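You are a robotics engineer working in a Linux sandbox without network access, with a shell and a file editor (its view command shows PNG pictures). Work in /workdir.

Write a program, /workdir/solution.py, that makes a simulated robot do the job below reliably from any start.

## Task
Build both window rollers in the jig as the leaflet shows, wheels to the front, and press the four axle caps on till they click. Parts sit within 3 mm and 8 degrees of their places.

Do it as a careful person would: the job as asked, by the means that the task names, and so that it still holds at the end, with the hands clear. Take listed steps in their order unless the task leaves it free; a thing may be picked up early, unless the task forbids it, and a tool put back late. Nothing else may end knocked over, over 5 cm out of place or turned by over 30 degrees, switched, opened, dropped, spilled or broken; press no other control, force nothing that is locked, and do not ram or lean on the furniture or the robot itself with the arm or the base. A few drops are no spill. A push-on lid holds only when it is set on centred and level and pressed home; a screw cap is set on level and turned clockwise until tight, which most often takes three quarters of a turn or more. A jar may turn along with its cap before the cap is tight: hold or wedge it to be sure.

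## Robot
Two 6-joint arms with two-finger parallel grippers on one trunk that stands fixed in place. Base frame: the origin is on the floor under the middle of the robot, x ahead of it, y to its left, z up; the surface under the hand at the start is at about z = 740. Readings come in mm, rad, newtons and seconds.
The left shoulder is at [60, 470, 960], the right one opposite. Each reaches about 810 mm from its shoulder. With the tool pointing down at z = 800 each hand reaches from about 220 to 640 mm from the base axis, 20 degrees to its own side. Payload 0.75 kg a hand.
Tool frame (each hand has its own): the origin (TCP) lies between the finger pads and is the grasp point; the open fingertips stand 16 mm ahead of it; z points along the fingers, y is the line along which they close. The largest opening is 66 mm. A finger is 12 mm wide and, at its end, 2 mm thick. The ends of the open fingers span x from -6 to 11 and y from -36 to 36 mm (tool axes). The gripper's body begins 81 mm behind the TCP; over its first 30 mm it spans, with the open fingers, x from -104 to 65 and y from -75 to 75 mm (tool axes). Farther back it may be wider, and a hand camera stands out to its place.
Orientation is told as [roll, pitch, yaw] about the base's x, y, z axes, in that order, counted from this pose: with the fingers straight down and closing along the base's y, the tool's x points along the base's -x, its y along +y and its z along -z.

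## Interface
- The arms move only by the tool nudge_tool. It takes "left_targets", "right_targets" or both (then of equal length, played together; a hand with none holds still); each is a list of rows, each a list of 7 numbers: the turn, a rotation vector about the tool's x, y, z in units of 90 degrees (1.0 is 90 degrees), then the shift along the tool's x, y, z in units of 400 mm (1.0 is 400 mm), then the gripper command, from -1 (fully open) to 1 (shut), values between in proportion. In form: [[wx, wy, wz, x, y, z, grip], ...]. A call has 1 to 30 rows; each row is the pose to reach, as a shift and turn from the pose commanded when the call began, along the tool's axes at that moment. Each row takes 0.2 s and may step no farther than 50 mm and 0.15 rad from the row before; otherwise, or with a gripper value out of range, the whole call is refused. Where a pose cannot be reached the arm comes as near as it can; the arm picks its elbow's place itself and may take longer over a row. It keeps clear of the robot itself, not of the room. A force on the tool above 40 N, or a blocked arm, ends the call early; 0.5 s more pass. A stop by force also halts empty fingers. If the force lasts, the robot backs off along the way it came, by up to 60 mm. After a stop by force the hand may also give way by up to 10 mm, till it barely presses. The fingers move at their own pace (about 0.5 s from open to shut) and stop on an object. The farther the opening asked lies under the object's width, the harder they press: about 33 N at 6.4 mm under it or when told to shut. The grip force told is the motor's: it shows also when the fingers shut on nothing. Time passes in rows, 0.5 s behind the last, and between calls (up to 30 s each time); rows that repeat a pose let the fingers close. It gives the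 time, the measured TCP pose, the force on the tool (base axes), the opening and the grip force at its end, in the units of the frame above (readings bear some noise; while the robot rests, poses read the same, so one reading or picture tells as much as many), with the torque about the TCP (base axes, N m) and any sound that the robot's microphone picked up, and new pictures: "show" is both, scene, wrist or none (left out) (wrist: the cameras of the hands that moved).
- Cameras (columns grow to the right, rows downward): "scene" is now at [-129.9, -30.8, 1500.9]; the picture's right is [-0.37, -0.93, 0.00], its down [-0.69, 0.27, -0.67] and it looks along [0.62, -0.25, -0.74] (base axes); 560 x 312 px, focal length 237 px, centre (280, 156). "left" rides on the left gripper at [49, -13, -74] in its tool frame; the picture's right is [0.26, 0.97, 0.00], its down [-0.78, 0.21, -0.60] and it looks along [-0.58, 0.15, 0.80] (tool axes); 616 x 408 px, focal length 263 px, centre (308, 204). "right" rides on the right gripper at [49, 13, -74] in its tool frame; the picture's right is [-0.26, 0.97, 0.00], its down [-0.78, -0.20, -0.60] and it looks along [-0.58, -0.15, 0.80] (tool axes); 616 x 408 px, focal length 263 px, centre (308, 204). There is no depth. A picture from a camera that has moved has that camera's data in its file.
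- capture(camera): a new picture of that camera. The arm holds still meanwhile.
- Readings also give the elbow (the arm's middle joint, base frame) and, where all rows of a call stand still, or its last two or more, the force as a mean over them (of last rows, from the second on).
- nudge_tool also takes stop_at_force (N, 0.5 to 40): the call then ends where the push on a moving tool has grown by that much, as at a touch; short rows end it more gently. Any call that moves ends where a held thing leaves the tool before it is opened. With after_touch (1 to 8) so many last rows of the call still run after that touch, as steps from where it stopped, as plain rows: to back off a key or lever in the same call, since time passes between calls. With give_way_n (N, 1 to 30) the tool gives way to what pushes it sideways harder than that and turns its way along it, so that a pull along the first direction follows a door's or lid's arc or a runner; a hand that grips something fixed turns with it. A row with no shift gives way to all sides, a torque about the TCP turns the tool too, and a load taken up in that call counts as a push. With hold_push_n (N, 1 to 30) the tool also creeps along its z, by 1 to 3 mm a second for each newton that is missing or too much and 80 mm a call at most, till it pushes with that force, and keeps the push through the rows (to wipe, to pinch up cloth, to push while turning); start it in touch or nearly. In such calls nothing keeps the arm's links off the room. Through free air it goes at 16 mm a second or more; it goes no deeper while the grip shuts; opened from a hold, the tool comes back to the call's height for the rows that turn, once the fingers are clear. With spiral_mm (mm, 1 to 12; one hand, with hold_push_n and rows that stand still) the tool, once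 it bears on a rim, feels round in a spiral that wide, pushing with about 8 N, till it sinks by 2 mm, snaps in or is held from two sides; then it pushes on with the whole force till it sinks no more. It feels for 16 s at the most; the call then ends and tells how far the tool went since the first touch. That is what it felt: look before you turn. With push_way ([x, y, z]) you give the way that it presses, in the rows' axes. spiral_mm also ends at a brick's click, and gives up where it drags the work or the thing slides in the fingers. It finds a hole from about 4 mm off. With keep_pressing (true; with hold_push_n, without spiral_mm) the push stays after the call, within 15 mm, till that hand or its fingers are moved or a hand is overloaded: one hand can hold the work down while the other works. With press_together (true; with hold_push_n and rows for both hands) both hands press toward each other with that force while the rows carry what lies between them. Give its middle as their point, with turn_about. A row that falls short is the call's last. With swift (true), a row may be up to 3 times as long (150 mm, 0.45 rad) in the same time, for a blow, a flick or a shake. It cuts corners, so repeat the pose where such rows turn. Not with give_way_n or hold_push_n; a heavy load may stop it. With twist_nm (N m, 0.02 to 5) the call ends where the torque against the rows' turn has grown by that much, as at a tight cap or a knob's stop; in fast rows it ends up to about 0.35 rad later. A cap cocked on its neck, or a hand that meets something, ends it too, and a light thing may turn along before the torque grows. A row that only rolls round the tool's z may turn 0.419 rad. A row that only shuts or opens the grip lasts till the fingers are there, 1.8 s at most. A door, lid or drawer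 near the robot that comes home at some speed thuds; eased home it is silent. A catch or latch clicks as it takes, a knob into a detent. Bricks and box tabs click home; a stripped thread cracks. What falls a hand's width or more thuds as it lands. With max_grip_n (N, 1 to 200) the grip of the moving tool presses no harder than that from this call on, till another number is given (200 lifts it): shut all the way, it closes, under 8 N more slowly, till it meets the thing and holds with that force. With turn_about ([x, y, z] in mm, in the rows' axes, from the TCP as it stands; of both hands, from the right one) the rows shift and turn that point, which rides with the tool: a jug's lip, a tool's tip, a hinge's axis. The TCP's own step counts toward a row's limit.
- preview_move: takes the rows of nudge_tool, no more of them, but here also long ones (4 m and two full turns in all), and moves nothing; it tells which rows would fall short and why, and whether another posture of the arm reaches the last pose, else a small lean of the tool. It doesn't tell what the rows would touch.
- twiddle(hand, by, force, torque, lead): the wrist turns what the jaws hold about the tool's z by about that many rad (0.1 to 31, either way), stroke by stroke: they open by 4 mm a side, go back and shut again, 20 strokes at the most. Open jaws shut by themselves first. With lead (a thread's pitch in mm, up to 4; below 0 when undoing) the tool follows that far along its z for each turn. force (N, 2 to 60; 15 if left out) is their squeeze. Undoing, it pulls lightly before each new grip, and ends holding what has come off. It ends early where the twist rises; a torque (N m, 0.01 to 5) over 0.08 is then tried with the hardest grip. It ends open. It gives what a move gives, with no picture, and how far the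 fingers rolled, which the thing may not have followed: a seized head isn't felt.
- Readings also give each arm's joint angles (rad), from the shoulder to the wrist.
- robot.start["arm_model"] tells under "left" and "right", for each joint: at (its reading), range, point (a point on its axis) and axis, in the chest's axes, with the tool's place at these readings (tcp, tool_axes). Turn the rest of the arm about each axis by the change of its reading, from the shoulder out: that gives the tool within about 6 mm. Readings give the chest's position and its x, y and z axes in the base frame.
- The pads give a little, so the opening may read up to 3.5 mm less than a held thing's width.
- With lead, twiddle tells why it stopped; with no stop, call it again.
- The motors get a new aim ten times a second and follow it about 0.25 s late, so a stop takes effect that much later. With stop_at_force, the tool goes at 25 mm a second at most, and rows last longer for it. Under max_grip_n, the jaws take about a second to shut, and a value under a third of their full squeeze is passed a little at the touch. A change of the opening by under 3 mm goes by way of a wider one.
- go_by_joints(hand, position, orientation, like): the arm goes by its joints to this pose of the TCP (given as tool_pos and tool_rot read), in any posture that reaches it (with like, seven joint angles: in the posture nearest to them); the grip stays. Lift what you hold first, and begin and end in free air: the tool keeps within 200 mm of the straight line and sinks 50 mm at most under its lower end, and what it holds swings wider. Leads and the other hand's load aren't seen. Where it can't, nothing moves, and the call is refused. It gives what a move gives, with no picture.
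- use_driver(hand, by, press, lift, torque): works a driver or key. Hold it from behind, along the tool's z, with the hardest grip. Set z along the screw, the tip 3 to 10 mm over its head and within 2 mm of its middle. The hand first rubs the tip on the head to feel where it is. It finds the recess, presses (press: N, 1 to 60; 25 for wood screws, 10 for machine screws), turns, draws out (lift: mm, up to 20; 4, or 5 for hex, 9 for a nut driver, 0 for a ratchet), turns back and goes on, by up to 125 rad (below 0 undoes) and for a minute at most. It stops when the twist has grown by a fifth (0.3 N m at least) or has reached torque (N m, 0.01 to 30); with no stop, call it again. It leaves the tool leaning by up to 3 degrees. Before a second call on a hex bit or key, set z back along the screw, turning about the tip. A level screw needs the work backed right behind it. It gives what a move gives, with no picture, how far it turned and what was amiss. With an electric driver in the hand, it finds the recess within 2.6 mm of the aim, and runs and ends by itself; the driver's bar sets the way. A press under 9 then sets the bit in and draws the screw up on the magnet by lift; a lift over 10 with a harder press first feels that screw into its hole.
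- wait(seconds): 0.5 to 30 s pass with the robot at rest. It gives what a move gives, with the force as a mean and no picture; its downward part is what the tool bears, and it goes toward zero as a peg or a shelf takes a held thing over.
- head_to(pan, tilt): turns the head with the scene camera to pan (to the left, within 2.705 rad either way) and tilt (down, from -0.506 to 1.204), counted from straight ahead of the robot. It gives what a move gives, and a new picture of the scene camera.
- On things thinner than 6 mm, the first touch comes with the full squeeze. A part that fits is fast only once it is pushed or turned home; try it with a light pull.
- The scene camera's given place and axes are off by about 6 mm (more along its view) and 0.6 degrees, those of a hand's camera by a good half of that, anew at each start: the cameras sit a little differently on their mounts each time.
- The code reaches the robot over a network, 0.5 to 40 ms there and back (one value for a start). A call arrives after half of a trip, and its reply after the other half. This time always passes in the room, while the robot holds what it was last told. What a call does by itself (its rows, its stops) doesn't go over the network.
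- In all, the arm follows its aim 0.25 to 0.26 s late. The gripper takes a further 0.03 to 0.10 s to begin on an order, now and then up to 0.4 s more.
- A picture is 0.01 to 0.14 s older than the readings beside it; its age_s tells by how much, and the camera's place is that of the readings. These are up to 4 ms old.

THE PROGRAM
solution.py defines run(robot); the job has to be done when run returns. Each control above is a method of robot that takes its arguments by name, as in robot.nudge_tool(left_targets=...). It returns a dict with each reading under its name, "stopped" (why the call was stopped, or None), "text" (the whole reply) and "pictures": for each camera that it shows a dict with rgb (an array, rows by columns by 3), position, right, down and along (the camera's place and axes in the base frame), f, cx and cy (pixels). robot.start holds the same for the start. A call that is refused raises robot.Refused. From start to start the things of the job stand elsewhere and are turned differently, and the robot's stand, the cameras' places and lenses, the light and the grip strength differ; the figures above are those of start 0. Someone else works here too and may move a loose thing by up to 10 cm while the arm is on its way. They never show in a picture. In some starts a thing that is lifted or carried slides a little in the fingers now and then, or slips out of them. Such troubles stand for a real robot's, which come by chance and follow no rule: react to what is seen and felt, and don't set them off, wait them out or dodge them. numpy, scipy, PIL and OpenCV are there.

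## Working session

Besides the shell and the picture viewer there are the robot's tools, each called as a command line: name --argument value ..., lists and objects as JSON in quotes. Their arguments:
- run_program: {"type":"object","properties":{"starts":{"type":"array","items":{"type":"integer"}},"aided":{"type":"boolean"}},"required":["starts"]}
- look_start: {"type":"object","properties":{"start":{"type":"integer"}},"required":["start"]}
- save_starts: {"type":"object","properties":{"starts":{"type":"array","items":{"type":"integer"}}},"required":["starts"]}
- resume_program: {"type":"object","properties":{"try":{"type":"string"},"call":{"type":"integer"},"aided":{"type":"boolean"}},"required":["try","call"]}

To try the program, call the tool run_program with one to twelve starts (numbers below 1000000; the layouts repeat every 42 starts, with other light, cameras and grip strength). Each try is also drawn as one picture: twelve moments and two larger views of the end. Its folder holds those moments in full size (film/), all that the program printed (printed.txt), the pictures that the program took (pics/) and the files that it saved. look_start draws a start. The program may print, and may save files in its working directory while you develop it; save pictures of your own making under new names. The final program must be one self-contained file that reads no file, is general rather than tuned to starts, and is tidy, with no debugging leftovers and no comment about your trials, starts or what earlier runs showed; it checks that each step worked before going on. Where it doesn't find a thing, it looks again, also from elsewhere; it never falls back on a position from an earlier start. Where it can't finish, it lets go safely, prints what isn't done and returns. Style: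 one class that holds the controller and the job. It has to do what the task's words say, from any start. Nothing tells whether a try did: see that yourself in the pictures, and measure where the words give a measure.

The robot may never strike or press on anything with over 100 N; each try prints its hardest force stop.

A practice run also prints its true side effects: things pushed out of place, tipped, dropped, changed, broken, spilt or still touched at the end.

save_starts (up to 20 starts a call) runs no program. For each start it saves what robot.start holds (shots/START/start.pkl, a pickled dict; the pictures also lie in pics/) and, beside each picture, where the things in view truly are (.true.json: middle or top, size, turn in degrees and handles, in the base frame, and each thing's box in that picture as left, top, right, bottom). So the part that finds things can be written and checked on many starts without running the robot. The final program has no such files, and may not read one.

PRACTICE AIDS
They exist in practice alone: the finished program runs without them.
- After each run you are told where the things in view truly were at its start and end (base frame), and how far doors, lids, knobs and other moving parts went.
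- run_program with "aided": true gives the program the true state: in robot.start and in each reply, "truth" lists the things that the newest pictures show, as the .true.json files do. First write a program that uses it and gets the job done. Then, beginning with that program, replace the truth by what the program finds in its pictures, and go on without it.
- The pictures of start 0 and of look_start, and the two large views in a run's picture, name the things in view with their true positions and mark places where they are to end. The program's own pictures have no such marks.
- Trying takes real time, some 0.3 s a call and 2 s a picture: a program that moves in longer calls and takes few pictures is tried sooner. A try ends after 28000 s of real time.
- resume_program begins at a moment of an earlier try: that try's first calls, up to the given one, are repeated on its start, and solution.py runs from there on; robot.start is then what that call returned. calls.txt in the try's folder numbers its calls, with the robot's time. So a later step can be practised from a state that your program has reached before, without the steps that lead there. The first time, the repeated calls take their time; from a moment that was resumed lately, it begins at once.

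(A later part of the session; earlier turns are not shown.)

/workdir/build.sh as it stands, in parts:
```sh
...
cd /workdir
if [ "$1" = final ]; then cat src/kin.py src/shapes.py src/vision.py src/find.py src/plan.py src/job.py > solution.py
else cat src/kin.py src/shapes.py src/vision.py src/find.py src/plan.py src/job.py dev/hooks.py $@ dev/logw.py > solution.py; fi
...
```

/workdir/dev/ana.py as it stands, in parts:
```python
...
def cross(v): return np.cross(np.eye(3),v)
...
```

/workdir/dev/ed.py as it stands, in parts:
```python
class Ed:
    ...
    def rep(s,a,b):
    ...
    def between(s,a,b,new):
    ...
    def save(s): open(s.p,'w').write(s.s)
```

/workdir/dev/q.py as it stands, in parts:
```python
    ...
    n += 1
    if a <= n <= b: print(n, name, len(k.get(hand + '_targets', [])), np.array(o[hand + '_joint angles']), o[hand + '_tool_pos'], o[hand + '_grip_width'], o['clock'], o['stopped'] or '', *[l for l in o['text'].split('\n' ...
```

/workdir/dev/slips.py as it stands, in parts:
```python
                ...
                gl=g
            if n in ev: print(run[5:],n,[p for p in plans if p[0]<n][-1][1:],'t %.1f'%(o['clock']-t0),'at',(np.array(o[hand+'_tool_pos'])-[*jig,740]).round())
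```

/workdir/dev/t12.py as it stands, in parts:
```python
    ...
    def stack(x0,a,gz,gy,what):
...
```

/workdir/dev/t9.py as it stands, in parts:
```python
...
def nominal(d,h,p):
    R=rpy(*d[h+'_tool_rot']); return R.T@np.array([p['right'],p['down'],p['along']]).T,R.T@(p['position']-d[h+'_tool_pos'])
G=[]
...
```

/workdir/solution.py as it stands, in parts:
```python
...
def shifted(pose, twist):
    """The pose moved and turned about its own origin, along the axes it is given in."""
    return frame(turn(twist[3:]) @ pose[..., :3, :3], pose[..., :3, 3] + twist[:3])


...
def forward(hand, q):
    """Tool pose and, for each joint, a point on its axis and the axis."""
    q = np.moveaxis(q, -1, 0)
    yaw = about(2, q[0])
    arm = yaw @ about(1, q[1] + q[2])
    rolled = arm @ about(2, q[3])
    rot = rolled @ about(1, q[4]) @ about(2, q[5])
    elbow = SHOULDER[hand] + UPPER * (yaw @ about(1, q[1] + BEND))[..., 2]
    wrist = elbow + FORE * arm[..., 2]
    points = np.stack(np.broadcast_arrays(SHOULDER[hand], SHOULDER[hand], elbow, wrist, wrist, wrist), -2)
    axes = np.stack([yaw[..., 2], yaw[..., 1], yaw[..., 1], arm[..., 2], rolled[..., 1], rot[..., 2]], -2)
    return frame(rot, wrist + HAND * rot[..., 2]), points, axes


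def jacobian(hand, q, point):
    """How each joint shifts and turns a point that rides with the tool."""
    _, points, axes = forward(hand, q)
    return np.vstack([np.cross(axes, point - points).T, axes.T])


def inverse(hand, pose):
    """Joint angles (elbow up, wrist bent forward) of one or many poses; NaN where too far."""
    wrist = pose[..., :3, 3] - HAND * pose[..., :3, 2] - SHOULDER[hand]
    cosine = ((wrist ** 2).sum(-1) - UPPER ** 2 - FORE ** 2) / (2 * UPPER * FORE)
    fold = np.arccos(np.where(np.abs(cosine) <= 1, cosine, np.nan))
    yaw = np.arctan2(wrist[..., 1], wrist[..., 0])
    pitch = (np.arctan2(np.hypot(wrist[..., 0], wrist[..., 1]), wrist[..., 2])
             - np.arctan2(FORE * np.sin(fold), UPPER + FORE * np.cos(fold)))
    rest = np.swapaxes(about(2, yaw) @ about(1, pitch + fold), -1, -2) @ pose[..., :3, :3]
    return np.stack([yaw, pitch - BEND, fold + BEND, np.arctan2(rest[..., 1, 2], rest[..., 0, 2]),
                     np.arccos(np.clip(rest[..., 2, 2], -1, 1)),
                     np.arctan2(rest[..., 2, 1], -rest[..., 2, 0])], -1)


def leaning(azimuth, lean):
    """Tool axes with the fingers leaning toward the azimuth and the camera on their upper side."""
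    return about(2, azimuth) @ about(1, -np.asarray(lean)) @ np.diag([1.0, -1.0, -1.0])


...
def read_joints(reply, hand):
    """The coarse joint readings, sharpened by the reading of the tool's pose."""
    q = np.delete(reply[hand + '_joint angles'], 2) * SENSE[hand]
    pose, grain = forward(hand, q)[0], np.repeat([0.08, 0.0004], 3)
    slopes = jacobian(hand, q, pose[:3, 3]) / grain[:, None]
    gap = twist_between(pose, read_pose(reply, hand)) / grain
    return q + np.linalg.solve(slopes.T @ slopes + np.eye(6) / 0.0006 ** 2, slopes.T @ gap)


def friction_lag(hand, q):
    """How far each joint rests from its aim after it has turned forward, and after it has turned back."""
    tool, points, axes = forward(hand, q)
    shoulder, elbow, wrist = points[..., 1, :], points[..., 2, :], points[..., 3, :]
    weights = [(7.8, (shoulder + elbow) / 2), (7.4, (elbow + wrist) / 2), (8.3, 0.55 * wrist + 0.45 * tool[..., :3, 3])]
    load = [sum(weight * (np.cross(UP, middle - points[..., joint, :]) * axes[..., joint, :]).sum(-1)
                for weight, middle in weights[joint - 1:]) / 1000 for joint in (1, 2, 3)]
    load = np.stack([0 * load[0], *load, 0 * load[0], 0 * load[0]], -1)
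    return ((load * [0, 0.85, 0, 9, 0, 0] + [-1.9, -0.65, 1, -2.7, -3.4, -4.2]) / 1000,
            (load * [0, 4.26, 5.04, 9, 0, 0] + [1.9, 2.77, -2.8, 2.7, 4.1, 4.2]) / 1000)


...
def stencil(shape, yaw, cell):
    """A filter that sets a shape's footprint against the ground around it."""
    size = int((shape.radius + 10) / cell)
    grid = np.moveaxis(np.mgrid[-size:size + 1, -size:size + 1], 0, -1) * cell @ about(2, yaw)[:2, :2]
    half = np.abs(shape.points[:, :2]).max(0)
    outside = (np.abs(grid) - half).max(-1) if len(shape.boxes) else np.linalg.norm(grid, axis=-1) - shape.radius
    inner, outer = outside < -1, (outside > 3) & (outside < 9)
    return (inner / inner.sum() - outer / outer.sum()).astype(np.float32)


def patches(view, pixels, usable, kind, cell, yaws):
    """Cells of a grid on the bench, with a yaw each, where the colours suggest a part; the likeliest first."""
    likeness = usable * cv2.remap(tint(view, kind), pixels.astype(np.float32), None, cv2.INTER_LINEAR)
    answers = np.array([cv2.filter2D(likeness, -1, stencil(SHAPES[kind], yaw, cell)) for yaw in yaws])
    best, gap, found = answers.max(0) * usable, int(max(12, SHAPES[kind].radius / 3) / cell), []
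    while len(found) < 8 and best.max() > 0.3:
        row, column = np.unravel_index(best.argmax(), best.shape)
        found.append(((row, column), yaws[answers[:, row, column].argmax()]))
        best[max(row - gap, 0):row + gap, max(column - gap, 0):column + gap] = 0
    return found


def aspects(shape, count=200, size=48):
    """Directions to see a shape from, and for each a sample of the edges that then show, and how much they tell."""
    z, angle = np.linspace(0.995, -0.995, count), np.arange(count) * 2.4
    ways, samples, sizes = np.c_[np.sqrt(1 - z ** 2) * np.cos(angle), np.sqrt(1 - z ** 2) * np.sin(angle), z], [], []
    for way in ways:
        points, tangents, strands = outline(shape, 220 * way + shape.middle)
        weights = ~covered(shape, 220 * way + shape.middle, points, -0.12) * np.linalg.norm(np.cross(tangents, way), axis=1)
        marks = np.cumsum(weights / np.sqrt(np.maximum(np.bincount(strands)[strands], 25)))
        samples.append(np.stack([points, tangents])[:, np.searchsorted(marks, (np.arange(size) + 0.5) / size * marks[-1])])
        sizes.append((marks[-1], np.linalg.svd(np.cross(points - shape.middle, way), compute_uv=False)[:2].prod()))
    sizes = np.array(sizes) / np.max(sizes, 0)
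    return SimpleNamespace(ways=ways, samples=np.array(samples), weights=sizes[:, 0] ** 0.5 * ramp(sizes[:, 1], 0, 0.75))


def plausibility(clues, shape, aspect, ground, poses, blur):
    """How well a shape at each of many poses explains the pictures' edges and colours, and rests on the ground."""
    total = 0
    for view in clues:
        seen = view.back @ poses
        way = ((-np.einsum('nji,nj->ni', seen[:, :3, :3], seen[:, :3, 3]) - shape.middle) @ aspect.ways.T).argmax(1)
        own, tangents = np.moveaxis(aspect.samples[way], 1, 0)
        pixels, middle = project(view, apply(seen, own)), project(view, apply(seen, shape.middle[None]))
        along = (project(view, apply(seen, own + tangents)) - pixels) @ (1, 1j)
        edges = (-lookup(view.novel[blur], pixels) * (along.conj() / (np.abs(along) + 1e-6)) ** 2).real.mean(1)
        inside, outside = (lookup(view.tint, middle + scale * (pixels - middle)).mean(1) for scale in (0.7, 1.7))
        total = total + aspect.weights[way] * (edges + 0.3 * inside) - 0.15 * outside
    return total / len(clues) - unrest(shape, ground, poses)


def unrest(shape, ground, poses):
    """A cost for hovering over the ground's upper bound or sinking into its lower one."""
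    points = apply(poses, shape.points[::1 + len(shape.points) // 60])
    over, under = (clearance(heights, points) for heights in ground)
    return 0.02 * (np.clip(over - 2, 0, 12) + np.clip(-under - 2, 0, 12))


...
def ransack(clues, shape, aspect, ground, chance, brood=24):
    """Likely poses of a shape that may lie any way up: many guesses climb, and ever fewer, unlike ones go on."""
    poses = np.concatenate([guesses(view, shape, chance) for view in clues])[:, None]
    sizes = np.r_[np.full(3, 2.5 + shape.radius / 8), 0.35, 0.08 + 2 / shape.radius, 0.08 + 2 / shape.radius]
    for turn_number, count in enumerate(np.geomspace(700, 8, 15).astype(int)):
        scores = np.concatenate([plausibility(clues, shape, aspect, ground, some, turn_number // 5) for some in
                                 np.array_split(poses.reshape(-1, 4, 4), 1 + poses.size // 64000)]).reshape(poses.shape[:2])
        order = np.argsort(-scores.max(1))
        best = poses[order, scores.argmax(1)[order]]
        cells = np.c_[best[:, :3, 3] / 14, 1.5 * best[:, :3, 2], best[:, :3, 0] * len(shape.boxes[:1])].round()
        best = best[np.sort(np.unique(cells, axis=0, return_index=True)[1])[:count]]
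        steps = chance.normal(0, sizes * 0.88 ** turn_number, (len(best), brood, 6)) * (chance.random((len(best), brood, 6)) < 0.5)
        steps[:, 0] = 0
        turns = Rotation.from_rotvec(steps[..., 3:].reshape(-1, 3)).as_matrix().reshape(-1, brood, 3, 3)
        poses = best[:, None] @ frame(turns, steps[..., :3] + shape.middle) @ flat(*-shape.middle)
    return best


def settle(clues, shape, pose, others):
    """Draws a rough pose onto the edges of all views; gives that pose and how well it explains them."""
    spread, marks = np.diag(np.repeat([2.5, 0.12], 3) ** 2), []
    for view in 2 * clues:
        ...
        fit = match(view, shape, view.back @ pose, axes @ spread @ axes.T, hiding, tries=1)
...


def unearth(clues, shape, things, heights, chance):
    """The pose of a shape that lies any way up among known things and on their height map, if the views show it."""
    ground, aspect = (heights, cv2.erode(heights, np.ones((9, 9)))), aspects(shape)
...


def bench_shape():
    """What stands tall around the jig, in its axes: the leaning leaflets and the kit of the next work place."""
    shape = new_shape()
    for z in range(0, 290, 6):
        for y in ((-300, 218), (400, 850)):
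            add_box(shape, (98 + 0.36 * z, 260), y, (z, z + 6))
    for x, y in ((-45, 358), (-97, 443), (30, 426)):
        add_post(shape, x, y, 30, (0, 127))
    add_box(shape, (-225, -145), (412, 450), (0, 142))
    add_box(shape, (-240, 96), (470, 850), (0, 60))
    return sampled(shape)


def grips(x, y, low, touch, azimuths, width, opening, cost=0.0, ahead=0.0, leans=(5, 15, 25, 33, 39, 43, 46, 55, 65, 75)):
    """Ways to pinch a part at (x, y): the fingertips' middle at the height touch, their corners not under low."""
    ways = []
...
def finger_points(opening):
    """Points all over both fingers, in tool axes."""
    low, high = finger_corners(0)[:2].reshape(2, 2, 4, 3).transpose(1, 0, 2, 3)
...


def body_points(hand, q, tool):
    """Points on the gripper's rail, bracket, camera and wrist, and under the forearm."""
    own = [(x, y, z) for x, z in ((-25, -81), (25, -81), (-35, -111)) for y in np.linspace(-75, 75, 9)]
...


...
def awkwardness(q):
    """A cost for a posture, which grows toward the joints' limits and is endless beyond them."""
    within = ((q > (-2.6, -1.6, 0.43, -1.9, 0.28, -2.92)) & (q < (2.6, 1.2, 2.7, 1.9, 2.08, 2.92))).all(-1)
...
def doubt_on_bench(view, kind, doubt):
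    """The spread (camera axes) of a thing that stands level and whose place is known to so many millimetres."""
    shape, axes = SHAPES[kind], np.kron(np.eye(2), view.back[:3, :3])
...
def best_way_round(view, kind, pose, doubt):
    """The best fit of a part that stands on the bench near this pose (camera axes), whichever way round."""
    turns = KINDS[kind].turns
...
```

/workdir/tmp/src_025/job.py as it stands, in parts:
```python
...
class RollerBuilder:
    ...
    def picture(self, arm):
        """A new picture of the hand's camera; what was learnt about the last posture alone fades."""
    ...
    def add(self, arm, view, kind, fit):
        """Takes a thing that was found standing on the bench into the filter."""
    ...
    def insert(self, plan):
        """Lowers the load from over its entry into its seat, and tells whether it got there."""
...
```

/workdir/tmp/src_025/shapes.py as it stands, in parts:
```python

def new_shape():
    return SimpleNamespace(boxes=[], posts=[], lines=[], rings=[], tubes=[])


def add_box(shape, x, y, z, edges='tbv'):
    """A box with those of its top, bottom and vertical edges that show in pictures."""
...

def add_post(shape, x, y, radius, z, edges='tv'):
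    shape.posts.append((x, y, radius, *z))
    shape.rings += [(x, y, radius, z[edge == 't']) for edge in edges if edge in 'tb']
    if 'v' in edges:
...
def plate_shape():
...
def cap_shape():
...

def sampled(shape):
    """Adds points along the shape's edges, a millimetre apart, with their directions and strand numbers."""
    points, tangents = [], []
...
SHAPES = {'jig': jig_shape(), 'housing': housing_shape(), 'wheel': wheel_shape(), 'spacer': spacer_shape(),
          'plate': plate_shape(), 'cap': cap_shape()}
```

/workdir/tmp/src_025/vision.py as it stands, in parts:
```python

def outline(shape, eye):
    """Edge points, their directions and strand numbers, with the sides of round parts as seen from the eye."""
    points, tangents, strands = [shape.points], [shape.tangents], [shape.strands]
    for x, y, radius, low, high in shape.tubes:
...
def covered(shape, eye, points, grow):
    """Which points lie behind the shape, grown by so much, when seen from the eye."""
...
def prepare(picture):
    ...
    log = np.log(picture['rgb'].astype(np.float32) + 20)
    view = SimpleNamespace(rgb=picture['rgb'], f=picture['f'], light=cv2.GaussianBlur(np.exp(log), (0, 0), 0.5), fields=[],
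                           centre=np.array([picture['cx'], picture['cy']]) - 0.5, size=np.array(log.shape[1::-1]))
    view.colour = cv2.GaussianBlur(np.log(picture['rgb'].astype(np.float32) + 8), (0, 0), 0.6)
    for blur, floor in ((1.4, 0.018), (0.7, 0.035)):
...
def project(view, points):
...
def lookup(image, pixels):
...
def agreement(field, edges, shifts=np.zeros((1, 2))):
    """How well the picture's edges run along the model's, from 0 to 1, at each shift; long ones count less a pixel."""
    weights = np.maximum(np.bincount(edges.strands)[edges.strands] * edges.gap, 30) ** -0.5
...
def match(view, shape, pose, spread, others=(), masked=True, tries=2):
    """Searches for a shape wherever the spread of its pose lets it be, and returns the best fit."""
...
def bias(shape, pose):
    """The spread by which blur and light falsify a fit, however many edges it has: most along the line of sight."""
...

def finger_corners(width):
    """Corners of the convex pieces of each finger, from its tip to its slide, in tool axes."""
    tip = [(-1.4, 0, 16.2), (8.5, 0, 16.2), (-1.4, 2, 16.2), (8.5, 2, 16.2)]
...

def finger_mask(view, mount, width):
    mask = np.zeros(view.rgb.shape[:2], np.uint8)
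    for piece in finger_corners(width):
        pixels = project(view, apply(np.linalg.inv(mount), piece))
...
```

```bash
cd /workdir && cat > src/kin.py <<'EOF'
"""Builds two window rollers in their jig, in the leaflet's order: housings, wheels, spacers, plates, caps.

The arms' readings are too coarse for this. So edge models of the things are matched in the hand cameras' pictures,
and a Kalman filter learns from each match both where the things are and by how much the arms err.

Lengths are in mm and angles in rad. A pose is a 4 x 4 matrix, a twist is a shift followed by a rotation vector, a
spread is a covariance (or a list of standard deviations), and q holds the six joint angles of an arm.
"""
import re
from types import SimpleNamespace

import cv2
import numpy as np
from scipy.spatial.transform import Rotation

TABLE = 740.0
DOWN, UP = np.diag([-1.0, 1.0, -1.0]), np.array([0.0, 0.0, 1.0])


# Poses.

def ramp(value, low, high):
    """Rises from 0 to 1 as the value goes from low to high."""
    return np.clip((value - low) / (high - low), 0, 1)


def about(axis, angle):
    """The rotation about the x, y or z axis (0, 1 or 2) by one or many angles."""
    angle = np.asarray(angle, float)
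    i, j = (axis + 1) % 3, (axis + 2) % 3
    rot = np.zeros(angle.shape + (3, 3))
    rot[..., axis, axis] = 1
    rot[..., i, i] = rot[..., j, j] = np.cos(angle)
    rot[..., j, i] = np.sin(angle)
    rot[..., i, j] = -np.sin(angle)
    return rot


def frame(rot, pos):
    rot, pos = np.asarray(rot, float), np.asarray(pos, float)
    out = np.zeros(np.broadcast_shapes(rot.shape[:-2], pos.shape[:-1]) + (4, 4))
    out[..., :3, :3], out[..., :3, 3], out[..., 3, 3] = rot, pos, 1
    return out


def flat(x, y, z, yaw=0.0):
    """A level pose."""
    return frame(about(2, yaw), np.stack(np.broadcast_arrays(x, y, z), -1))


def turn(vector):
    return cv2.Rodrigues(np.asarray(vector, float))[0]


def turn_of(rot):
    return Rotation.from_matrix(rot).as_rotvec()


def yaw_of(pose):
    return np.arctan2(pose[1, 0] - pose[0, 1], pose[0, 0] + pose[1, 1])


def apply(pose, points):
    return points @ np.swapaxes(pose[..., :3, :3], -1, -2) + pose[..., None, :3, 3]


def carried(pose, point):
    """Where one point of a thing is when the thing has this pose."""
    return apply(pose, point[None])[0]


def shifted(pose, twist):
    """The pose moved and turned about its own origin, along the axes it is given in."""
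    return frame(turn(twist[3:]) @ pose[..., :3, :3], pose[..., :3, 3] + twist[:3])


def raised(pose, height):
    return frame(pose[..., :3, :3], pose[..., :3, 3] + np.multiply.outer(height, UP))


def twist_between(pose, goal):
    return np.r_[goal[:3, 3] - pose[:3, 3], turn_of(goal[:3, :3] @ pose[:3, :3].T)]


def lever(offset):
    """What a twist at one point comes to at another point, that far away."""
    return np.block([[np.eye(3), np.cross(offset, np.eye(3))], [np.zeros((3, 3)), np.eye(3)]])


def twist_axes(rot):
    """The matrix that turns both halves of a twist."""
    return np.kron(np.eye(2), rot)


# The arms.

HANDS = ('left', 'right')
SHOULDER = {'left': np.array([60.0, 470.0, 960.0]), 'right': np.array([60.0, -470.0, 960.0])}
SENSE = {'left': np.array([-1, 1, 1, -1, 1, -1]), 'right': np.ones(6)}  # The signs of the joints' readings.
UPPER, FORE, HAND = np.hypot(59.55, 300.0), 300.0, 199.75  # The links' lengths.
BEND = np.arctan2(59.55, 300.0)  # The crook of the upper arm.
STIFFNESS = np.array([43.0, 265.0, 227.0, 10.0, 37.0, 10.4])  # Of the joints, in N m per rad.
TIP = np.array([3.55, 0.0, 16.2])  # The middle between the fingertips, in tool axes.
WIDE = 66.0  # The largest opening.


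def nominal_mount(side):
    """A hand camera's pose in tool axes; the side is 1 for the left hand and -1 for the right."""
    rot = [[side * 0.2559, -0.7757, -0.5769], [0.9667, side * 0.2053, side * 0.1528], [0, -0.5967, 0.8024]]
    return frame(Rotation.from_matrix(rot).as_matrix(), [48.56, -side * 12.9, -73.5])


MOUNT = {'left': nominal_mount(1), 'right': nominal_mount(-1)}


def forward(hand, q):
    """Tool pose and, for each joint, a point on its axis and the axis."""
    q = np.moveaxis(q, -1, 0)
    yaw = about(2, q[0])
    arm = yaw @ about(1, q[1] + q[2])
    rolled = arm @ about(2, q[3])
    rot = rolled @ about(1, q[4]) @ about(2, q[5])
    elbow = SHOULDER[hand] + UPPER * (yaw @ about(1, q[1] + BEND))[..., 2]
    wrist = elbow + FORE * arm[..., 2]
    points = np.stack(np.broadcast_arrays(SHOULDER[hand], SHOULDER[hand], elbow, wrist, wrist, wrist), -2)
    axes = np.stack([yaw[..., 2], yaw[..., 1], yaw[..., 1], arm[..., 2], rolled[..., 1], rot[..., 2]], -2)
    return frame(rot, wrist + HAND * rot[..., 2]), points, axes


def jacobian(hand, q, point):
    """How each joint shifts and turns a point that rides with the tool."""
    _, points, axes = forward(hand, q)
    return np.vstack([np.cross(axes, point - points).T, axes.T])


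def inverse(hand, pose):
    """Joint angles (elbow up, wrist bent forward) of one or many poses; NaN where too far."""
    wrist = pose[..., :3, 3] - HAND * pose[..., :3, 2] - SHOULDER[hand]
    cosine = ((wrist ** 2).sum(-1) - UPPER ** 2 - FORE ** 2) / (2 * UPPER * FORE)
    fold = np.arccos(np.where(np.abs(cosine) <= 1, cosine, np.nan))
    yaw = np.arctan2(wrist[..., 1], wrist[..., 0])
    pitch = (np.arctan2(np.hypot(wrist[..., 0], wrist[..., 1]), wrist[..., 2])
             - np.arctan2(FORE * np.sin(fold), UPPER + FORE * np.cos(fold)))
    rest = np.swapaxes(about(2, yaw) @ about(1, pitch + fold), -1, -2) @ pose[..., :3, :3]
    return np.stack([yaw, pitch - BEND, fold + BEND, np.arctan2(rest[..., 1, 2], rest[..., 0, 2]),
                     np.arccos(np.clip(rest[..., 2, 2], -1, 1)),
                     np.arctan2(rest[..., 2, 1], -rest[..., 2, 0])], -1)


def leaning(azimuth, lean):
    """Tool axes with the fingers leaning toward the azimuth and the camera on their upper side."""
    return about(2, azimuth) @ about(1, -np.asarray(lean)) @ np.diag([1.0, -1.0, -1.0])


def read_pose(reply, hand):
    rot = Rotation.from_euler('xyz', reply[hand + '_tool_rot']).as_matrix() @ DOWN
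    return frame(rot, reply[hand + '_tool_pos'])


def read_joints(reply, hand):
    """The coarse joint readings, sharpened by the reading of the tool's pose."""
    q = np.delete(reply[hand + '_joint angles'], 2) * SENSE[hand]
    pose, grain = forward(hand, q)[0], np.repeat([0.08, 0.0004], 3)
    slopes = jacobian(hand, q, pose[:3, 3]) / grain[:, None]
    gap = twist_between(pose, read_pose(reply, hand)) / grain
    return q + np.linalg.solve(slopes.T @ slopes + np.eye(6) / 0.0006 ** 2, slopes.T @ gap)


def friction_lag(hand, q):
    """How far each joint rests from its aim after it has turned forward, and after it has turned back."""
    tool, points, axes = forward(hand, q)
    shoulder, elbow, wrist = points[..., 1, :], points[..., 2, :], points[..., 3, :]
    weights = [(7.8, (shoulder + elbow) / 2), (7.4, (elbow + wrist) / 2),
               (8.3, 0.55 * wrist + 0.45 * tool[..., :3, 3])]
    load = [sum(weight * (np.cross(UP, middle - points[..., joint, :]) * axes[..., joint, :]).sum(-1)
                for weight, middle in weights[joint - 1:]) / 1000 for joint in (1, 2, 3)]
    load = np.stack([0 * load[0], *load, 0 * load[0], 0 * load[0]], -1)
    return ((load * [0, 0.85, 0, 9, 0, 0] + [-1.9, -0.65, 1, -2.7, -3.4, -4.2]) / 1000,
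            (load * [0, 4.26, 5.04, 9, 0, 0] + [1.9, 2.77, -2.8, 2.7, 4.1, 4.2]) / 1000)


def awkwardness(q):
    """A cost for a posture, which grows toward the joints' limits and is endless beyond them."""
    within = ((q > (-2.6, -1.6, 0.43, -1.9, 0.28, -2.92)) & (q < (2.6, 1.2, 2.7, 1.9, 2.08, 2.92))).all(-1)
    cost = 3.5 * ramp(q[..., 1], 1.05, 1.2) ** 3 + ramp(-q[..., 4], -0.6, -0.28) ** 2 + 0.4 * q[..., 3] ** 2
    return np.where(within, cost + ramp(np.abs(q[..., 5]), 2.6, 2.92) + ramp(q[..., 4], 1.8, 2.08), np.inf)


def finger_corners(width):
    """Corners of the convex pieces of each finger, from its tip to its slide, in tool axes."""
    tip = [(-1.4, 0, 16.2), (8.5, 0, 16.2), (-1.4, 2, 16.2), (8.5, 2, 16.2)]
    waist = [(-16.3, 3.4, -26), (17.3, 3.4, -26), (-16.3, 20, -26), (17.3, 20, -26)]
    root = [(-27, 2.5, -56), (27, 2.5, -56), (-27, 26, -56), (27, 26, -56)]
    knuckle = [(-18, 10, -36), (22.5, 10, -36), (-18, 24, -36), (22.5, 24, -36)]
    slide = [(-27, 3, -80), (27, 3, -80), (-27, 30, -80), (27, 30, -80)]
    pieces = np.array([tip + waist, waist + root, knuckle + root, root + slide]) + [0, width / 2, 0]
    return np.concatenate([pieces, pieces * [1, -1, 1]])


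def finger_points(opening):
    """Points all over both fingers, in tool axes."""
    low, high = finger_corners(0)[:2].reshape(2, 2, 4, 3).transpose(1, 0, 2, 3)
    cuts = [low[0] + share * (high[0] - low[0]) for share in (0, 0.08, 0.17, 0.28, 0.4, 0.6, 0.8, 1)] + [high[1]]
    points = np.concatenate([np.concatenate([cut, (cut + cut[[1, 3, 0, 2]]) / 2]) for cut in cuts])
    points = points + np.multiply.outer(opening, [[0, 0.5, 0]])
    return np.concatenate([points, points * [1, -1, 1]], -2)


def body_points(hand, q, tool):
    """Points on the gripper's rail, bracket, camera and wrist, and under the forearm."""
    own = [(x, y, z) for x, z in ((-25, -81), (25, -81), (-35, -111)) for y in np.linspace(-75, 75, 9)]
    own += [(x, y, z) for x, z in ((-104, -97), (-85, -94), (-65, -90), (65, -68), (80, -110)) for y in (-28, 0, 28)]
    own += [(x, y, z) for x, y in ((-38, 0), (38, 0), (0, -38), (0, 38)) for z in (-140, -170, -200, -230)]
    _, points, axes = forward(hand, q)
    forearm = [points[..., 3, :] + share * (points[..., 2, :] - points[..., 3, :]) + side * axes[..., 1, :] - 40 * UP
               for share in (0, 0.1, 0.2, 0.35) for side in (-25, 0, 25)]
    return np.concatenate([apply(tool, np.array(own, float)), np.stack(forearm, -2)], -2)


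def tip_height(tool):
    return carried(tool, TIP)[2] - TABLE
EOF
python3 - <<'EOF'
import sys; sys.path.insert(0,'dev')
from ed import Ed
Ed('shapes.py').rep('''

def new_shape():
    return''','''

# The shapes of the things: solids that hide and hinder, and edges that show in pictures.

def new_shape():
    return''').rep('''def add_post(shape, x, y, radius, z, edges='tv'):
''','''def add_post(shape, x, y, radius, z, edges='tv'):
    """An upright cylinder, with its edges named like those of a box."""
''').rep('''def sampled(shape):
    """Adds points along the shape's edges, a millimetre apart, with their directions and strand numbers."""''','''def bench_shape():
    """What stands tall around the jig, in its axes: the leaning leaflets and the kit of the next work place."""
    shape = new_shape()
    for z in range(0, 290, 6):
        for y in ((-300, 218), (400, 850)):
            add_box(shape, (98 + 0.36 * z, 260), y, (z, z + 6))
    for x, y in ((-45, 358), (-97, 443), (30, 426)):
        add_post(shape, x, y, 30, (0, 127))
    add_box(shape, (-225, -145), (412, 450), (0, 142))
    add_box(shape, (-240, 96), (470, 850), (0, 60))
    return sampled(shape)


def sampled(shape):
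    """Adds points along the shape's edges, a millimetre apart, with their directions and strand numbers."""''').rep('''          'plate': plate_shape(), 'cap': cap_shape()}
''','''          'plate': plate_shape(), 'cap': cap_shape()}
BENCH = bench_shape()
BENCH_AREA = ((-242, 245), (-293, 410))  # The ranges of x and y, in the jig's axes.
''').save()

v=Ed('vision.py')
v.rep('''

def outline(shape, eye):''','''

# Matching a shape in a picture.

def outline(shape, eye):''')
v.rep('''    view = SimpleNamespace(rgb=picture['rgb'], f=picture['f'], light=cv2.GaussianBlur(np.exp(log), (0, 0), 0.5), fields=[],
                           centre=np.array([picture['cx'], picture['cy']]) - 0.5, size=np.array(log.shape[1::-1]))
''','''    view = SimpleNamespace(rgb=picture['rgb'], f=picture['f'], size=np.array(log.shape[1::-1]), fields=[],
                           centre=np.array([picture['cx'], picture['cy']]) - 0.5)
    view.light = cv2.GaussianBlur(np.exp(log), (0, 0), 0.5)
''')
v.rep('''    """How well the picture's edges run along the model's, from 0 to 1, at each shift; long ones count less a pixel."""''',
'''    """How well the picture's edges run along the model's, from 0 to 1, at each shift."""''')
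v.between('def finger_corners(width):','def finger_mask(','')
v.rep('''def finger_mask(view, mount, width):
''','''def finger_mask(view, mount, width):
    """The pixels that the fingers cover."""
''')
v.save()
EOF
cat > src/find.py <<'EOF'


# Finding a part that stands on the bench.

def doubt_on_bench(view, kind, doubt):
    """The spread (camera axes) of a thing that stands level and whose place is known to so many millimetres."""
    shape, axes = SHAPES[kind], twist_axes(view.back[:3, :3])
    turning = 1.3 * doubt / shape.radius if len(shape.boxes) else 0.001
    return axes @ np.diag([doubt, doubt, 0.7 * doubt, 0.01, 0.01, turning]) ** 2 @ axes.T


def best_way_round(view, kind, pose, doubt):
    """The best fit of a part that stands on the bench near this pose (camera axes), whichever way round."""
    turns = KINDS[kind].turns
    fits = [match(view, SHAPES[kind], pose @ flat(0, 0, 0, yaw), doubt_on_bench(view, kind, doubt))
            for yaw in ((0, np.pi / turns) if turns <= 2 else (0,))]
    return max(filter(None, fits), key=lambda fit: fit.score, default=None)


def tint(view, kind):
    """How much each pixel's colour, told as its difference from the bench's wood, looks like that of a kind."""
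    colour = view.colour - view.wood
    light, red, yellow = colour.mean(2), colour[..., 0] - colour[..., 1], colour[..., 1] - colour[..., 2]
    grey = ramp(-yellow, 0.06, 0.14) * ramp(-red, -0.1, 0.04)
    return {'housing': grey, 'wheel': grey * ramp(light, 0.0, 0.2), 'spacer': ramp(red, 0.15, 0.35),
            'cap': np.maximum(grey * ramp(-light, -0.35, -0.15), ramp(-light, 1.0, 1.4)),
            'plate': np.maximum(ramp(yellow, 0.04, 0.14) * ramp(-red, -0.1, -0.04), ramp(light, 0.2, 0.4))}[kind]


def stencil(shape, yaw, cell):
    """A filter that sets a shape's footprint against the ground around it."""
    size = int((shape.radius + 10) / cell)
    grid = np.moveaxis(np.mgrid[-size:size + 1, -size:size + 1], 0, -1) * cell @ about(2, yaw)[:2, :2]
    half = np.abs(shape.points[:, :2]).max(0)
    outside = (np.abs(grid) - half).max(-1) if len(shape.boxes) else np.linalg.norm(grid, axis=-1) - shape.radius
    inner, outer = outside < -1, (outside > 3) & (outside < 9)
    return (inner / inner.sum() - outer / outer.sum()).astype(np.float32)


def patches(view, pixels, usable, kind, cell, yaws):
    """Cells of a grid on the bench, with a yaw each, where the colours suggest a part; the likeliest first."""
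    likeness = usable * cv2.remap(tint(view, kind), pixels.astype(np.float32), None, cv2.INTER_LINEAR)
    answers = np.array([cv2.filter2D(likeness, -1, stencil(SHAPES[kind], yaw, cell)) for yaw in yaws])
    best, gap, found = answers.max(0) * usable, int(max(12, SHAPES[kind].radius / 3) / cell), []
    while len(found) < 8 and best.max() > 0.3:
        row, column = np.unravel_index(best.argmax(), best.shape)
        found.append(((row, column), yaws[answers[:, row, column].argmax()]))
        best[max(row - gap, 0):row + gap, max(column - gap, 0):column + gap] = 0
    return found


# Finding a part that has fallen and may lie any way up.

def blurred(field, blur):
    """A field of edge directions, smoothed and brought back to about its former strength."""
    real, imaginary = (cv2.GaussianBlur(half, (0, 0), blur) for half in (field.real, field.imag))
    return np.hypot(1, blur / 1.5) * (real + 1j * imaginary)


def aspects(shape, count=200, size=48):
    """Directions to see a shape from, and for each a sample of the edges that then show, and how much they tell."""
    z, angle = np.linspace(0.995, -0.995, count), np.arange(count) * 2.4
    ways = np.c_[np.sqrt(1 - z ** 2) * np.cos(angle), np.sqrt(1 - z ** 2) * np.sin(angle), z]
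    samples, sizes = [], []
    for way in ways:
        eye = 220 * way + shape.middle
        points, tangents, strands = outline(shape, eye)
        weights = ~covered(shape, eye, points, -0.12) * np.linalg.norm(np.cross(tangents, way), axis=1)
        marks = np.cumsum(weights / np.sqrt(np.maximum(np.bincount(strands)[strands], 25)))
        chosen = np.searchsorted(marks, (np.arange(size) + 0.5) / size * marks[-1])
        samples.append(np.stack([points, tangents])[:, chosen])
        sizes.append((marks[-1], np.linalg.svd(np.cross(points - shape.middle, way), compute_uv=False)[:2].prod()))
    length, area = (np.array(sizes) / np.max(sizes, 0)).T
    return SimpleNamespace(ways=ways, samples=np.array(samples), weights=length ** 0.5 * ramp(area, 0, 0.75))


def plausibility(clues, shape, aspect, ground, poses, blur):
    """How well a shape at each of many poses explains the pictures' edges and colours, and rests on the ground."""
    total = 0
    for view in clues:
        seen = view.back @ poses
        way = ((-np.einsum('nji,nj->ni', seen[:, :3, :3], seen[:, :3, 3]) - shape.middle) @ aspect.ways.T).argmax(1)
        own, tangents = np.moveaxis(aspect.samples[way], 1, 0)
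        pixels, middle = project(view, apply(seen, own)), project(view, apply(seen, shape.middle[None]))
        along = (project(view, apply(seen, own + tangents)) - pixels) @ (1, 1j)
        edges = (-lookup(view.novel[blur], pixels) * (along.conj() / (np.abs(along) + 1e-6)) ** 2).real.mean(1)
        inside, outside = (lookup(view.tint, middle + scale * (pixels - middle)).mean(1) for scale in (0.7, 1.7))
        total = total + aspect.weights[way] * (edges + 0.3 * inside) - 0.15 * outside
    return total / len(clues) - unrest(shape, ground, poses)


def unrest(shape, ground, poses):
    """A cost for hovering over the ground's upper bound or sinking into its lower one."""
    points = apply(poses, shape.points[::1 + len(shape.points) // 60])
    over, under = (clearance(heights, points) for heights in ground)
    return 0.02 * (np.clip(over - 2, 0, 12) + np.clip(-under - 2, 0, 12))


def guesses(view, shape, chance, count=12000):
    """Poses of a shape where the view's colours suggest it, at any yaw and height, most of them near upright."""
    spots = chance.choice(view.odds.size, count, p=view.odds.ravel() / view.odds.sum())
    eye, pixels = np.linalg.inv(view.back), np.transpose(np.unravel_index(spots, view.odds.shape)[::-1])
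    rays = np.c_[(pixels - view.centre) / view.f, np.ones(count)] @ eye[:3, :3].T
    places = eye[:3, 3] + rays * ((TABLE + chance.uniform(3, 45, count) - eye[2, 3]) / rays[:, 2])[:, None]
    angles = chance.random((count, 3)) ** (1, 2, 1) * (2 * np.pi, np.pi, 2 * np.pi)
    return frame(Rotation.from_euler('ZYZ', angles).as_matrix(), places) @ flat(*-shape.middle)


def ransack(clues, shape, aspect, ground, chance, brood=24):
    """Likely poses of a shape that may lie any way up: many guesses climb, and ever fewer, unlike ones go on."""
    poses = np.concatenate([guesses(view, shape, chance) for view in clues])[:, None]
    sizes = np.r_[np.full(3, 2.5 + shape.radius / 8), 0.35, 0.08 + 2 / shape.radius, 0.08 + 2 / shape.radius]
    for generation, count in enumerate(np.geomspace(700, 8, 15).astype(int)):
        batches = np.array_split(poses.reshape(-1, 4, 4), 1 + poses.size // 64000)
        scores = np.concatenate([plausibility(clues, shape, aspect, ground, some, generation // 5) for some in batches])
        scores = scores.reshape(poses.shape[:2])
        order = np.argsort(-scores.max(1))
        best = poses[order, scores.argmax(1)[order]]
        cells = np.c_[best[:, :3, 3] / 14, 1.5 * best[:, :3, 2], best[:, :3, 0] * (len(shape.boxes) > 0)].round()
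        best = best[np.sort(np.unique(cells, axis=0, return_index=True)[1])[:count]]
        steps = chance.normal(0, sizes * 0.88 ** generation, (len(best), brood, 6))
        steps *= chance.random(steps.shape) < 0.5
        steps[:, 0] = 0
        turns = Rotation.from_rotvec(steps[..., 3:].reshape(-1, 3)).as_matrix().reshape(-1, brood, 3, 3)
        poses = best[:, None] @ frame(turns, steps[..., :3] + shape.middle) @ flat(*-shape.middle)
    return best


def settle(clues, shape, pose, others):
    """Draws a rough pose onto the edges of all views; gives that pose and how well it explains them."""
    spread, marks = np.diag(np.repeat([2.5, 0.12], 3) ** 2), []
    for view in 2 * clues:
        axes, hiding = twist_axes(view.back[:3, :3]), [(other.shape, view.back @ other.pose) for other in others]
        fit = match(view, shape, view.back @ pose, axes @ spread @ axes.T, hiding, tries=1)
        marks.append(fit.score if fit else 0.25)
        if marks[-1] > 0.3:
            pose = np.linalg.inv(view.back) @ fit.pose
            spread = axes.T @ (fit.spread + 4 * bias(shape, fit.pose)) @ axes
    return pose, np.mean(marks[len(clues):])


def unearth(clues, shape, things, heights, chance):
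    """The pose of a shape that lies any way up among known things and on their height map, if the views show it."""
    ground, aspect = (heights, cv2.erode(heights, np.ones((9, 9)))), aspects(shape)
    poses = ransack(clues, shape, aspect, ground, chance)
    flips = frame([about(axis, np.pi) for axis in range(3)], 2 * np.outer((1, 1, 0), shape.middle))
    found = []
    for pose in [*poses, *(poses[:2, None] @ flips).reshape(-1, 4, 4)]:
        near = [thing for thing in things
                if np.linalg.norm((thing.pose - pose)[:3, 3]) < thing.shape.radius + shape.radius]
        pose, fine = settle(clues, shape, pose, near)
        score = plausibility(clues, shape, aspect, ground, pose[None], 2)[0] + 0.6 * fine - 0.1 * (pose[2, 2] < 0)
        found.append((score, fine, pose))
    score, fine, pose = max(found, key=lambda item: item[0])
    return pose if score > 0.8 and fine > 0.5 else None
EOF
cat > src/plan.py <<'EOF'


# The parts: how they are gripped and where they go.

LEANS = (5, 15, 25, 33, 39, 43, 46, 55, 65, 75)  # Degrees by which the fingers may lean from the vertical.
STEEP = np.radians(50)  # With more lean, a part can be picked up but not be set down level.


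def grips(x, y, low, touch, azimuths, width, opening, cost=0.0, ahead=0.0, leans=LEANS):
    """Ways to pinch a part at (x, y): the fingertips' middle at the height touch, their corners not under low."""
    ways = []
    for azimuth in np.radians(azimuths):
        for lean in np.radians(leans):
            rot, past = leaning(azimuth, lean), ahead * np.sin(lean) * np.array([np.cos(azimuth), np.sin(azimuth)])
            middle = np.r_[past + (x, y), max(touch, low + 4.9 * np.sin(lean))]
            ways.append(SimpleNamespace(pose=frame(rot, middle - rot @ TIP), width=width, opening=opening, lean=lean,
                                        cost=cost + (lean - 0.4) ** 2 + 0.5 * ramp(lean, 0.68, 0.8)))
    return ways


def housing_grips():
    """By the back wall, or else by an axle."""
    ways = grips(0, 12.75, 6.6, 9, (0, 180), 4.5, 13)
    for x in (-31, 31):
        for azimuth in range(0, 360, 20):
            along = np.cos(np.radians(azimuth))
            cost = 1.3 + along ** 2 + 0.7 * (x * along > 10)
            ways += grips(x, -7, 13, 17, [azimuth], 6, 16, cost, 3, (15, 27, 36, 43))
    return ways


def spacer_grips():
    """By two opposite sides, or else by two opposite corners."""
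    ways = grips(0, 0, 5.3, 0, [0], 20.8, 31, ahead=4) + grips(0, 0, 5.3, 0, [90], 24.6, 35, ahead=4)
    for skew, cost in ((0, 1.5), (5, 1.6), (10, 3)):
        ways += grips(0, 0, 4.2, 0, np.unique(np.add.outer((50, 130), (-skew, skew))), 32, 42, cost, 6 + skew / 6)
    return ways


def plate_grips():
    """By the faces of the upright tab, or else by its ends."""
    return (grips(0, 4, 6.5, 9, (0, 180), 3.1, 14) + grips(0, 4, 7, 11, (90, 270), 24, 35, 0.5, 2)
            + grips(0, 4, 7, 11, (78, 102, 258, 282), 24, 35, 1.0, 3)
            + grips(0, 4, 7, 11, (69, 111, 249, 291), 23.5, 35, 2.0, 4))


# The kinds, in the leaflet's order. Their seats are poses on the kind of thing named by "on". Over its seat, a part
# first meets it at the height "entry", is safely caught by it under "home", and is let go at about "release".
# It looks the same after a "turns"-th of a full turn, and also upside down if it is "two_faced".
KINDS = {
    'housing': SimpleNamespace(
        on='jig', seats=[flat(x, 0, 16, -np.pi / 2) for x in (34, -34)], entry=7.8, home=2.2, release=0,
        turns=1, two_faced=False, grips=housing_grips()),
    'wheel': SimpleNamespace(
        on='housing', seats=[flat(x, -7, 4.5) for x in (-31, 31)], entry=21.5, home=18.3, release=13,
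        turns=24, two_faced=True, grips=grips(0, 0, 1.8, 4.3, [0], 29.6, 40, ahead=2)),
    'spacer': SimpleNamespace(
        on='housing', seats=[flat(0, -3.2, 4.5)], entry=8.4, home=7.1, release=6.8,
        turns=2, two_faced=True, grips=spacer_grips()),
    'plate': SimpleNamespace(
        on='housing', seats=[flat(0, 0, 14.7)], entry=11.3, home=3.5, release=0,
        turns=1, two_faced=False, grips=plate_grips()),
    'cap': SimpleNamespace(
        on='housing', seats=[flat(x, -7, 17.2) for x in (-31, 31)], entry=8.8, home=0, release=0,
        turns=24, two_faced=False, grips=grips(0, 0, 3, 5.5, [0], 13.9, 25, ahead=2)),
}


def tipped(shape, grip):
    """How a grip puts a part down over a spot: a steep one sets it on its edge, from where it falls flat."""
    rot = turn(grip.pose[:3, 1] * (0.66 - grip.lean) * (grip.lean > STEEP))
    return frame(rot, -(shape.points @ rot[2]).min() * UP)


def spun(target, pose, kind):
    """Of the poses that look like the target, the one that is turned most like this pose."""
    step = 2 * np.pi / KINDS[kind].turns
    return target @ flat(0, 0, 0, step * np.round(yaw_of(np.linalg.inv(target) @ pose) / step))


def seat_pose(seat):
    return seat.on.pose @ seat.pose


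def seated_pose(part):
    return spun(seat_pose(part.seat), part.pose, part.kind)


def is_fallen(part):
    return part.pose[2, 3] > TABLE + 3 or part.pose[2, 2] < 0.99


def is_near(part, seat):
    """Whether a part that has fallen might lie in a seat."""
    pose = np.linalg.inv(spun(seat_pose(seat), part.pose, part.kind)) @ part.pose
    twist = abs(yaw_of(pose)) if len(part.shape.boxes) else 0
    return np.linalg.norm(pose[:3, 3] / (3, 3, 5)) < 1 and twist < 0.08 and pose[2, 2] > 0.98


def overlaps(thing, other):
    """Whether the other thing stands so near that both cannot be where they seem."""
    reach = thing.shape.points[:, :2].max(0) + other.shape.points[:, :2].max(0).min() - 2
    place = np.abs((np.linalg.inv(thing.pose) @ other.pose)[:3, 3])
    if is_fallen(thing) or is_fallen(other):
        return thing.kind == other.kind and np.linalg.norm(place) < 8
    return np.linalg.norm(place[:2] / reach, 4 if len(thing.shape.boxes) else 2) < 1


# Keeping clear of things.

def map_cells(points):
    """Where points lie on a height map."""
    return points[..., 1::-1] + (900, 0)


def relief(placed):
    """Maps of the height over the bench, with everything widened by 1 mm (close), 4 mm (fair) and 11 mm (wide)."""
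    heights, pieces = np.zeros((1000, 1800), np.float32), []
    heights[:190] = 100  # The robot's own stand.
    for shape, pose in placed:
        pieces += [apply(pose, np.stack(np.meshgrid(*box.T), -1).reshape(-1, 3)) for box in shape.boxes]
        pieces += [apply(pose, np.array([(x + radius * np.cos(a), y + radius * np.sin(a), z)
                                         for a in np.arange(16) * np.pi / 8 for z in ends]))
                   for x, y, radius, *ends in shape.posts]
    for piece in sorted(pieces, key=lambda piece: piece[:, 2].max()):
        hull = cv2.convexHull(map_cells(piece).round().astype(np.int32))
        cv2.fillConvexPoly(heights, hull, piece[:, 2].max() - TABLE)
    return SimpleNamespace(**{name: cv2.dilate(heights, cv2.getStructuringElement(cv2.MORPH_ELLIPSE, (size, size)))
                              for name, size in (('close', 3), ('fair', 9), ('wide', 23))})


def clearance(heights, points):
    """How far the lowest of each set of points stays above a height map."""
    return (points[..., 2] - TABLE - lookup(heights, map_cells(points))).min(-1)
EOF
grep -n "reliefs\|maps" src/job.py | cut -c1-150
```

```text
210:        bare = shown & (lookup(self.reliefs()[1], places[..., 1::-1] + (900, 0)) == 0)
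218:            usable &= lookup(self.reliefs()[1], places[..., 1::-1] + (900, 0)) == 0
264:    def reliefs(self, without=None):
377:        maps, best = self.reliefs(), (np.inf, None)
384:            tight, wide = clearance(maps[1], points), clearance(maps[2], points)
401:    def costs(self, arm, kind, holds, poses, maps, seated=False):
417:            clear = (clearance(maps[0], fingers) > 0) & (clearance(maps[1], body) > 5)
418:            close = 0.5 * (clearance(maps[1], fingers) < 0) + 1.5 * (clearance(maps[2], body) < 9)
424:    def free_spots(self, part, maps):
431:        return spots[on_bench & (clearance(maps[2], points) > -2)]
435:        facts, maps, plans = KINDS[kind], self.reliefs(parts[0] if is_fallen(parts[0]) else None), []
443:        takes = [self.costs(arm, kind, holds, sources, maps) for arm in self.arms]
444:        puts = [self.costs(arm, kind, holds, goals, maps, True) for arm in self.arms]
457:            maps = self.reliefs(parts[part])
458:            spots = self.free_spots(parts[part], maps)
459:            stops = [self.costs(arm, kind, rests, spots, maps) for arm in self.arms]
481:        cost[clearance(self.reliefs()[2], points) < margin] = np.inf
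567:            pose = unearth(clues, shape, self.things, self.reliefs()[0], self.chance)
708:        deep = plan.seat and part.kind == 'spacer' and clearance(self.reliefs()[0], fingers) < 0.5
729:            if clearance(self.reliefs()[1], apply(plan.goal, part.shape.points)) < -2:
```

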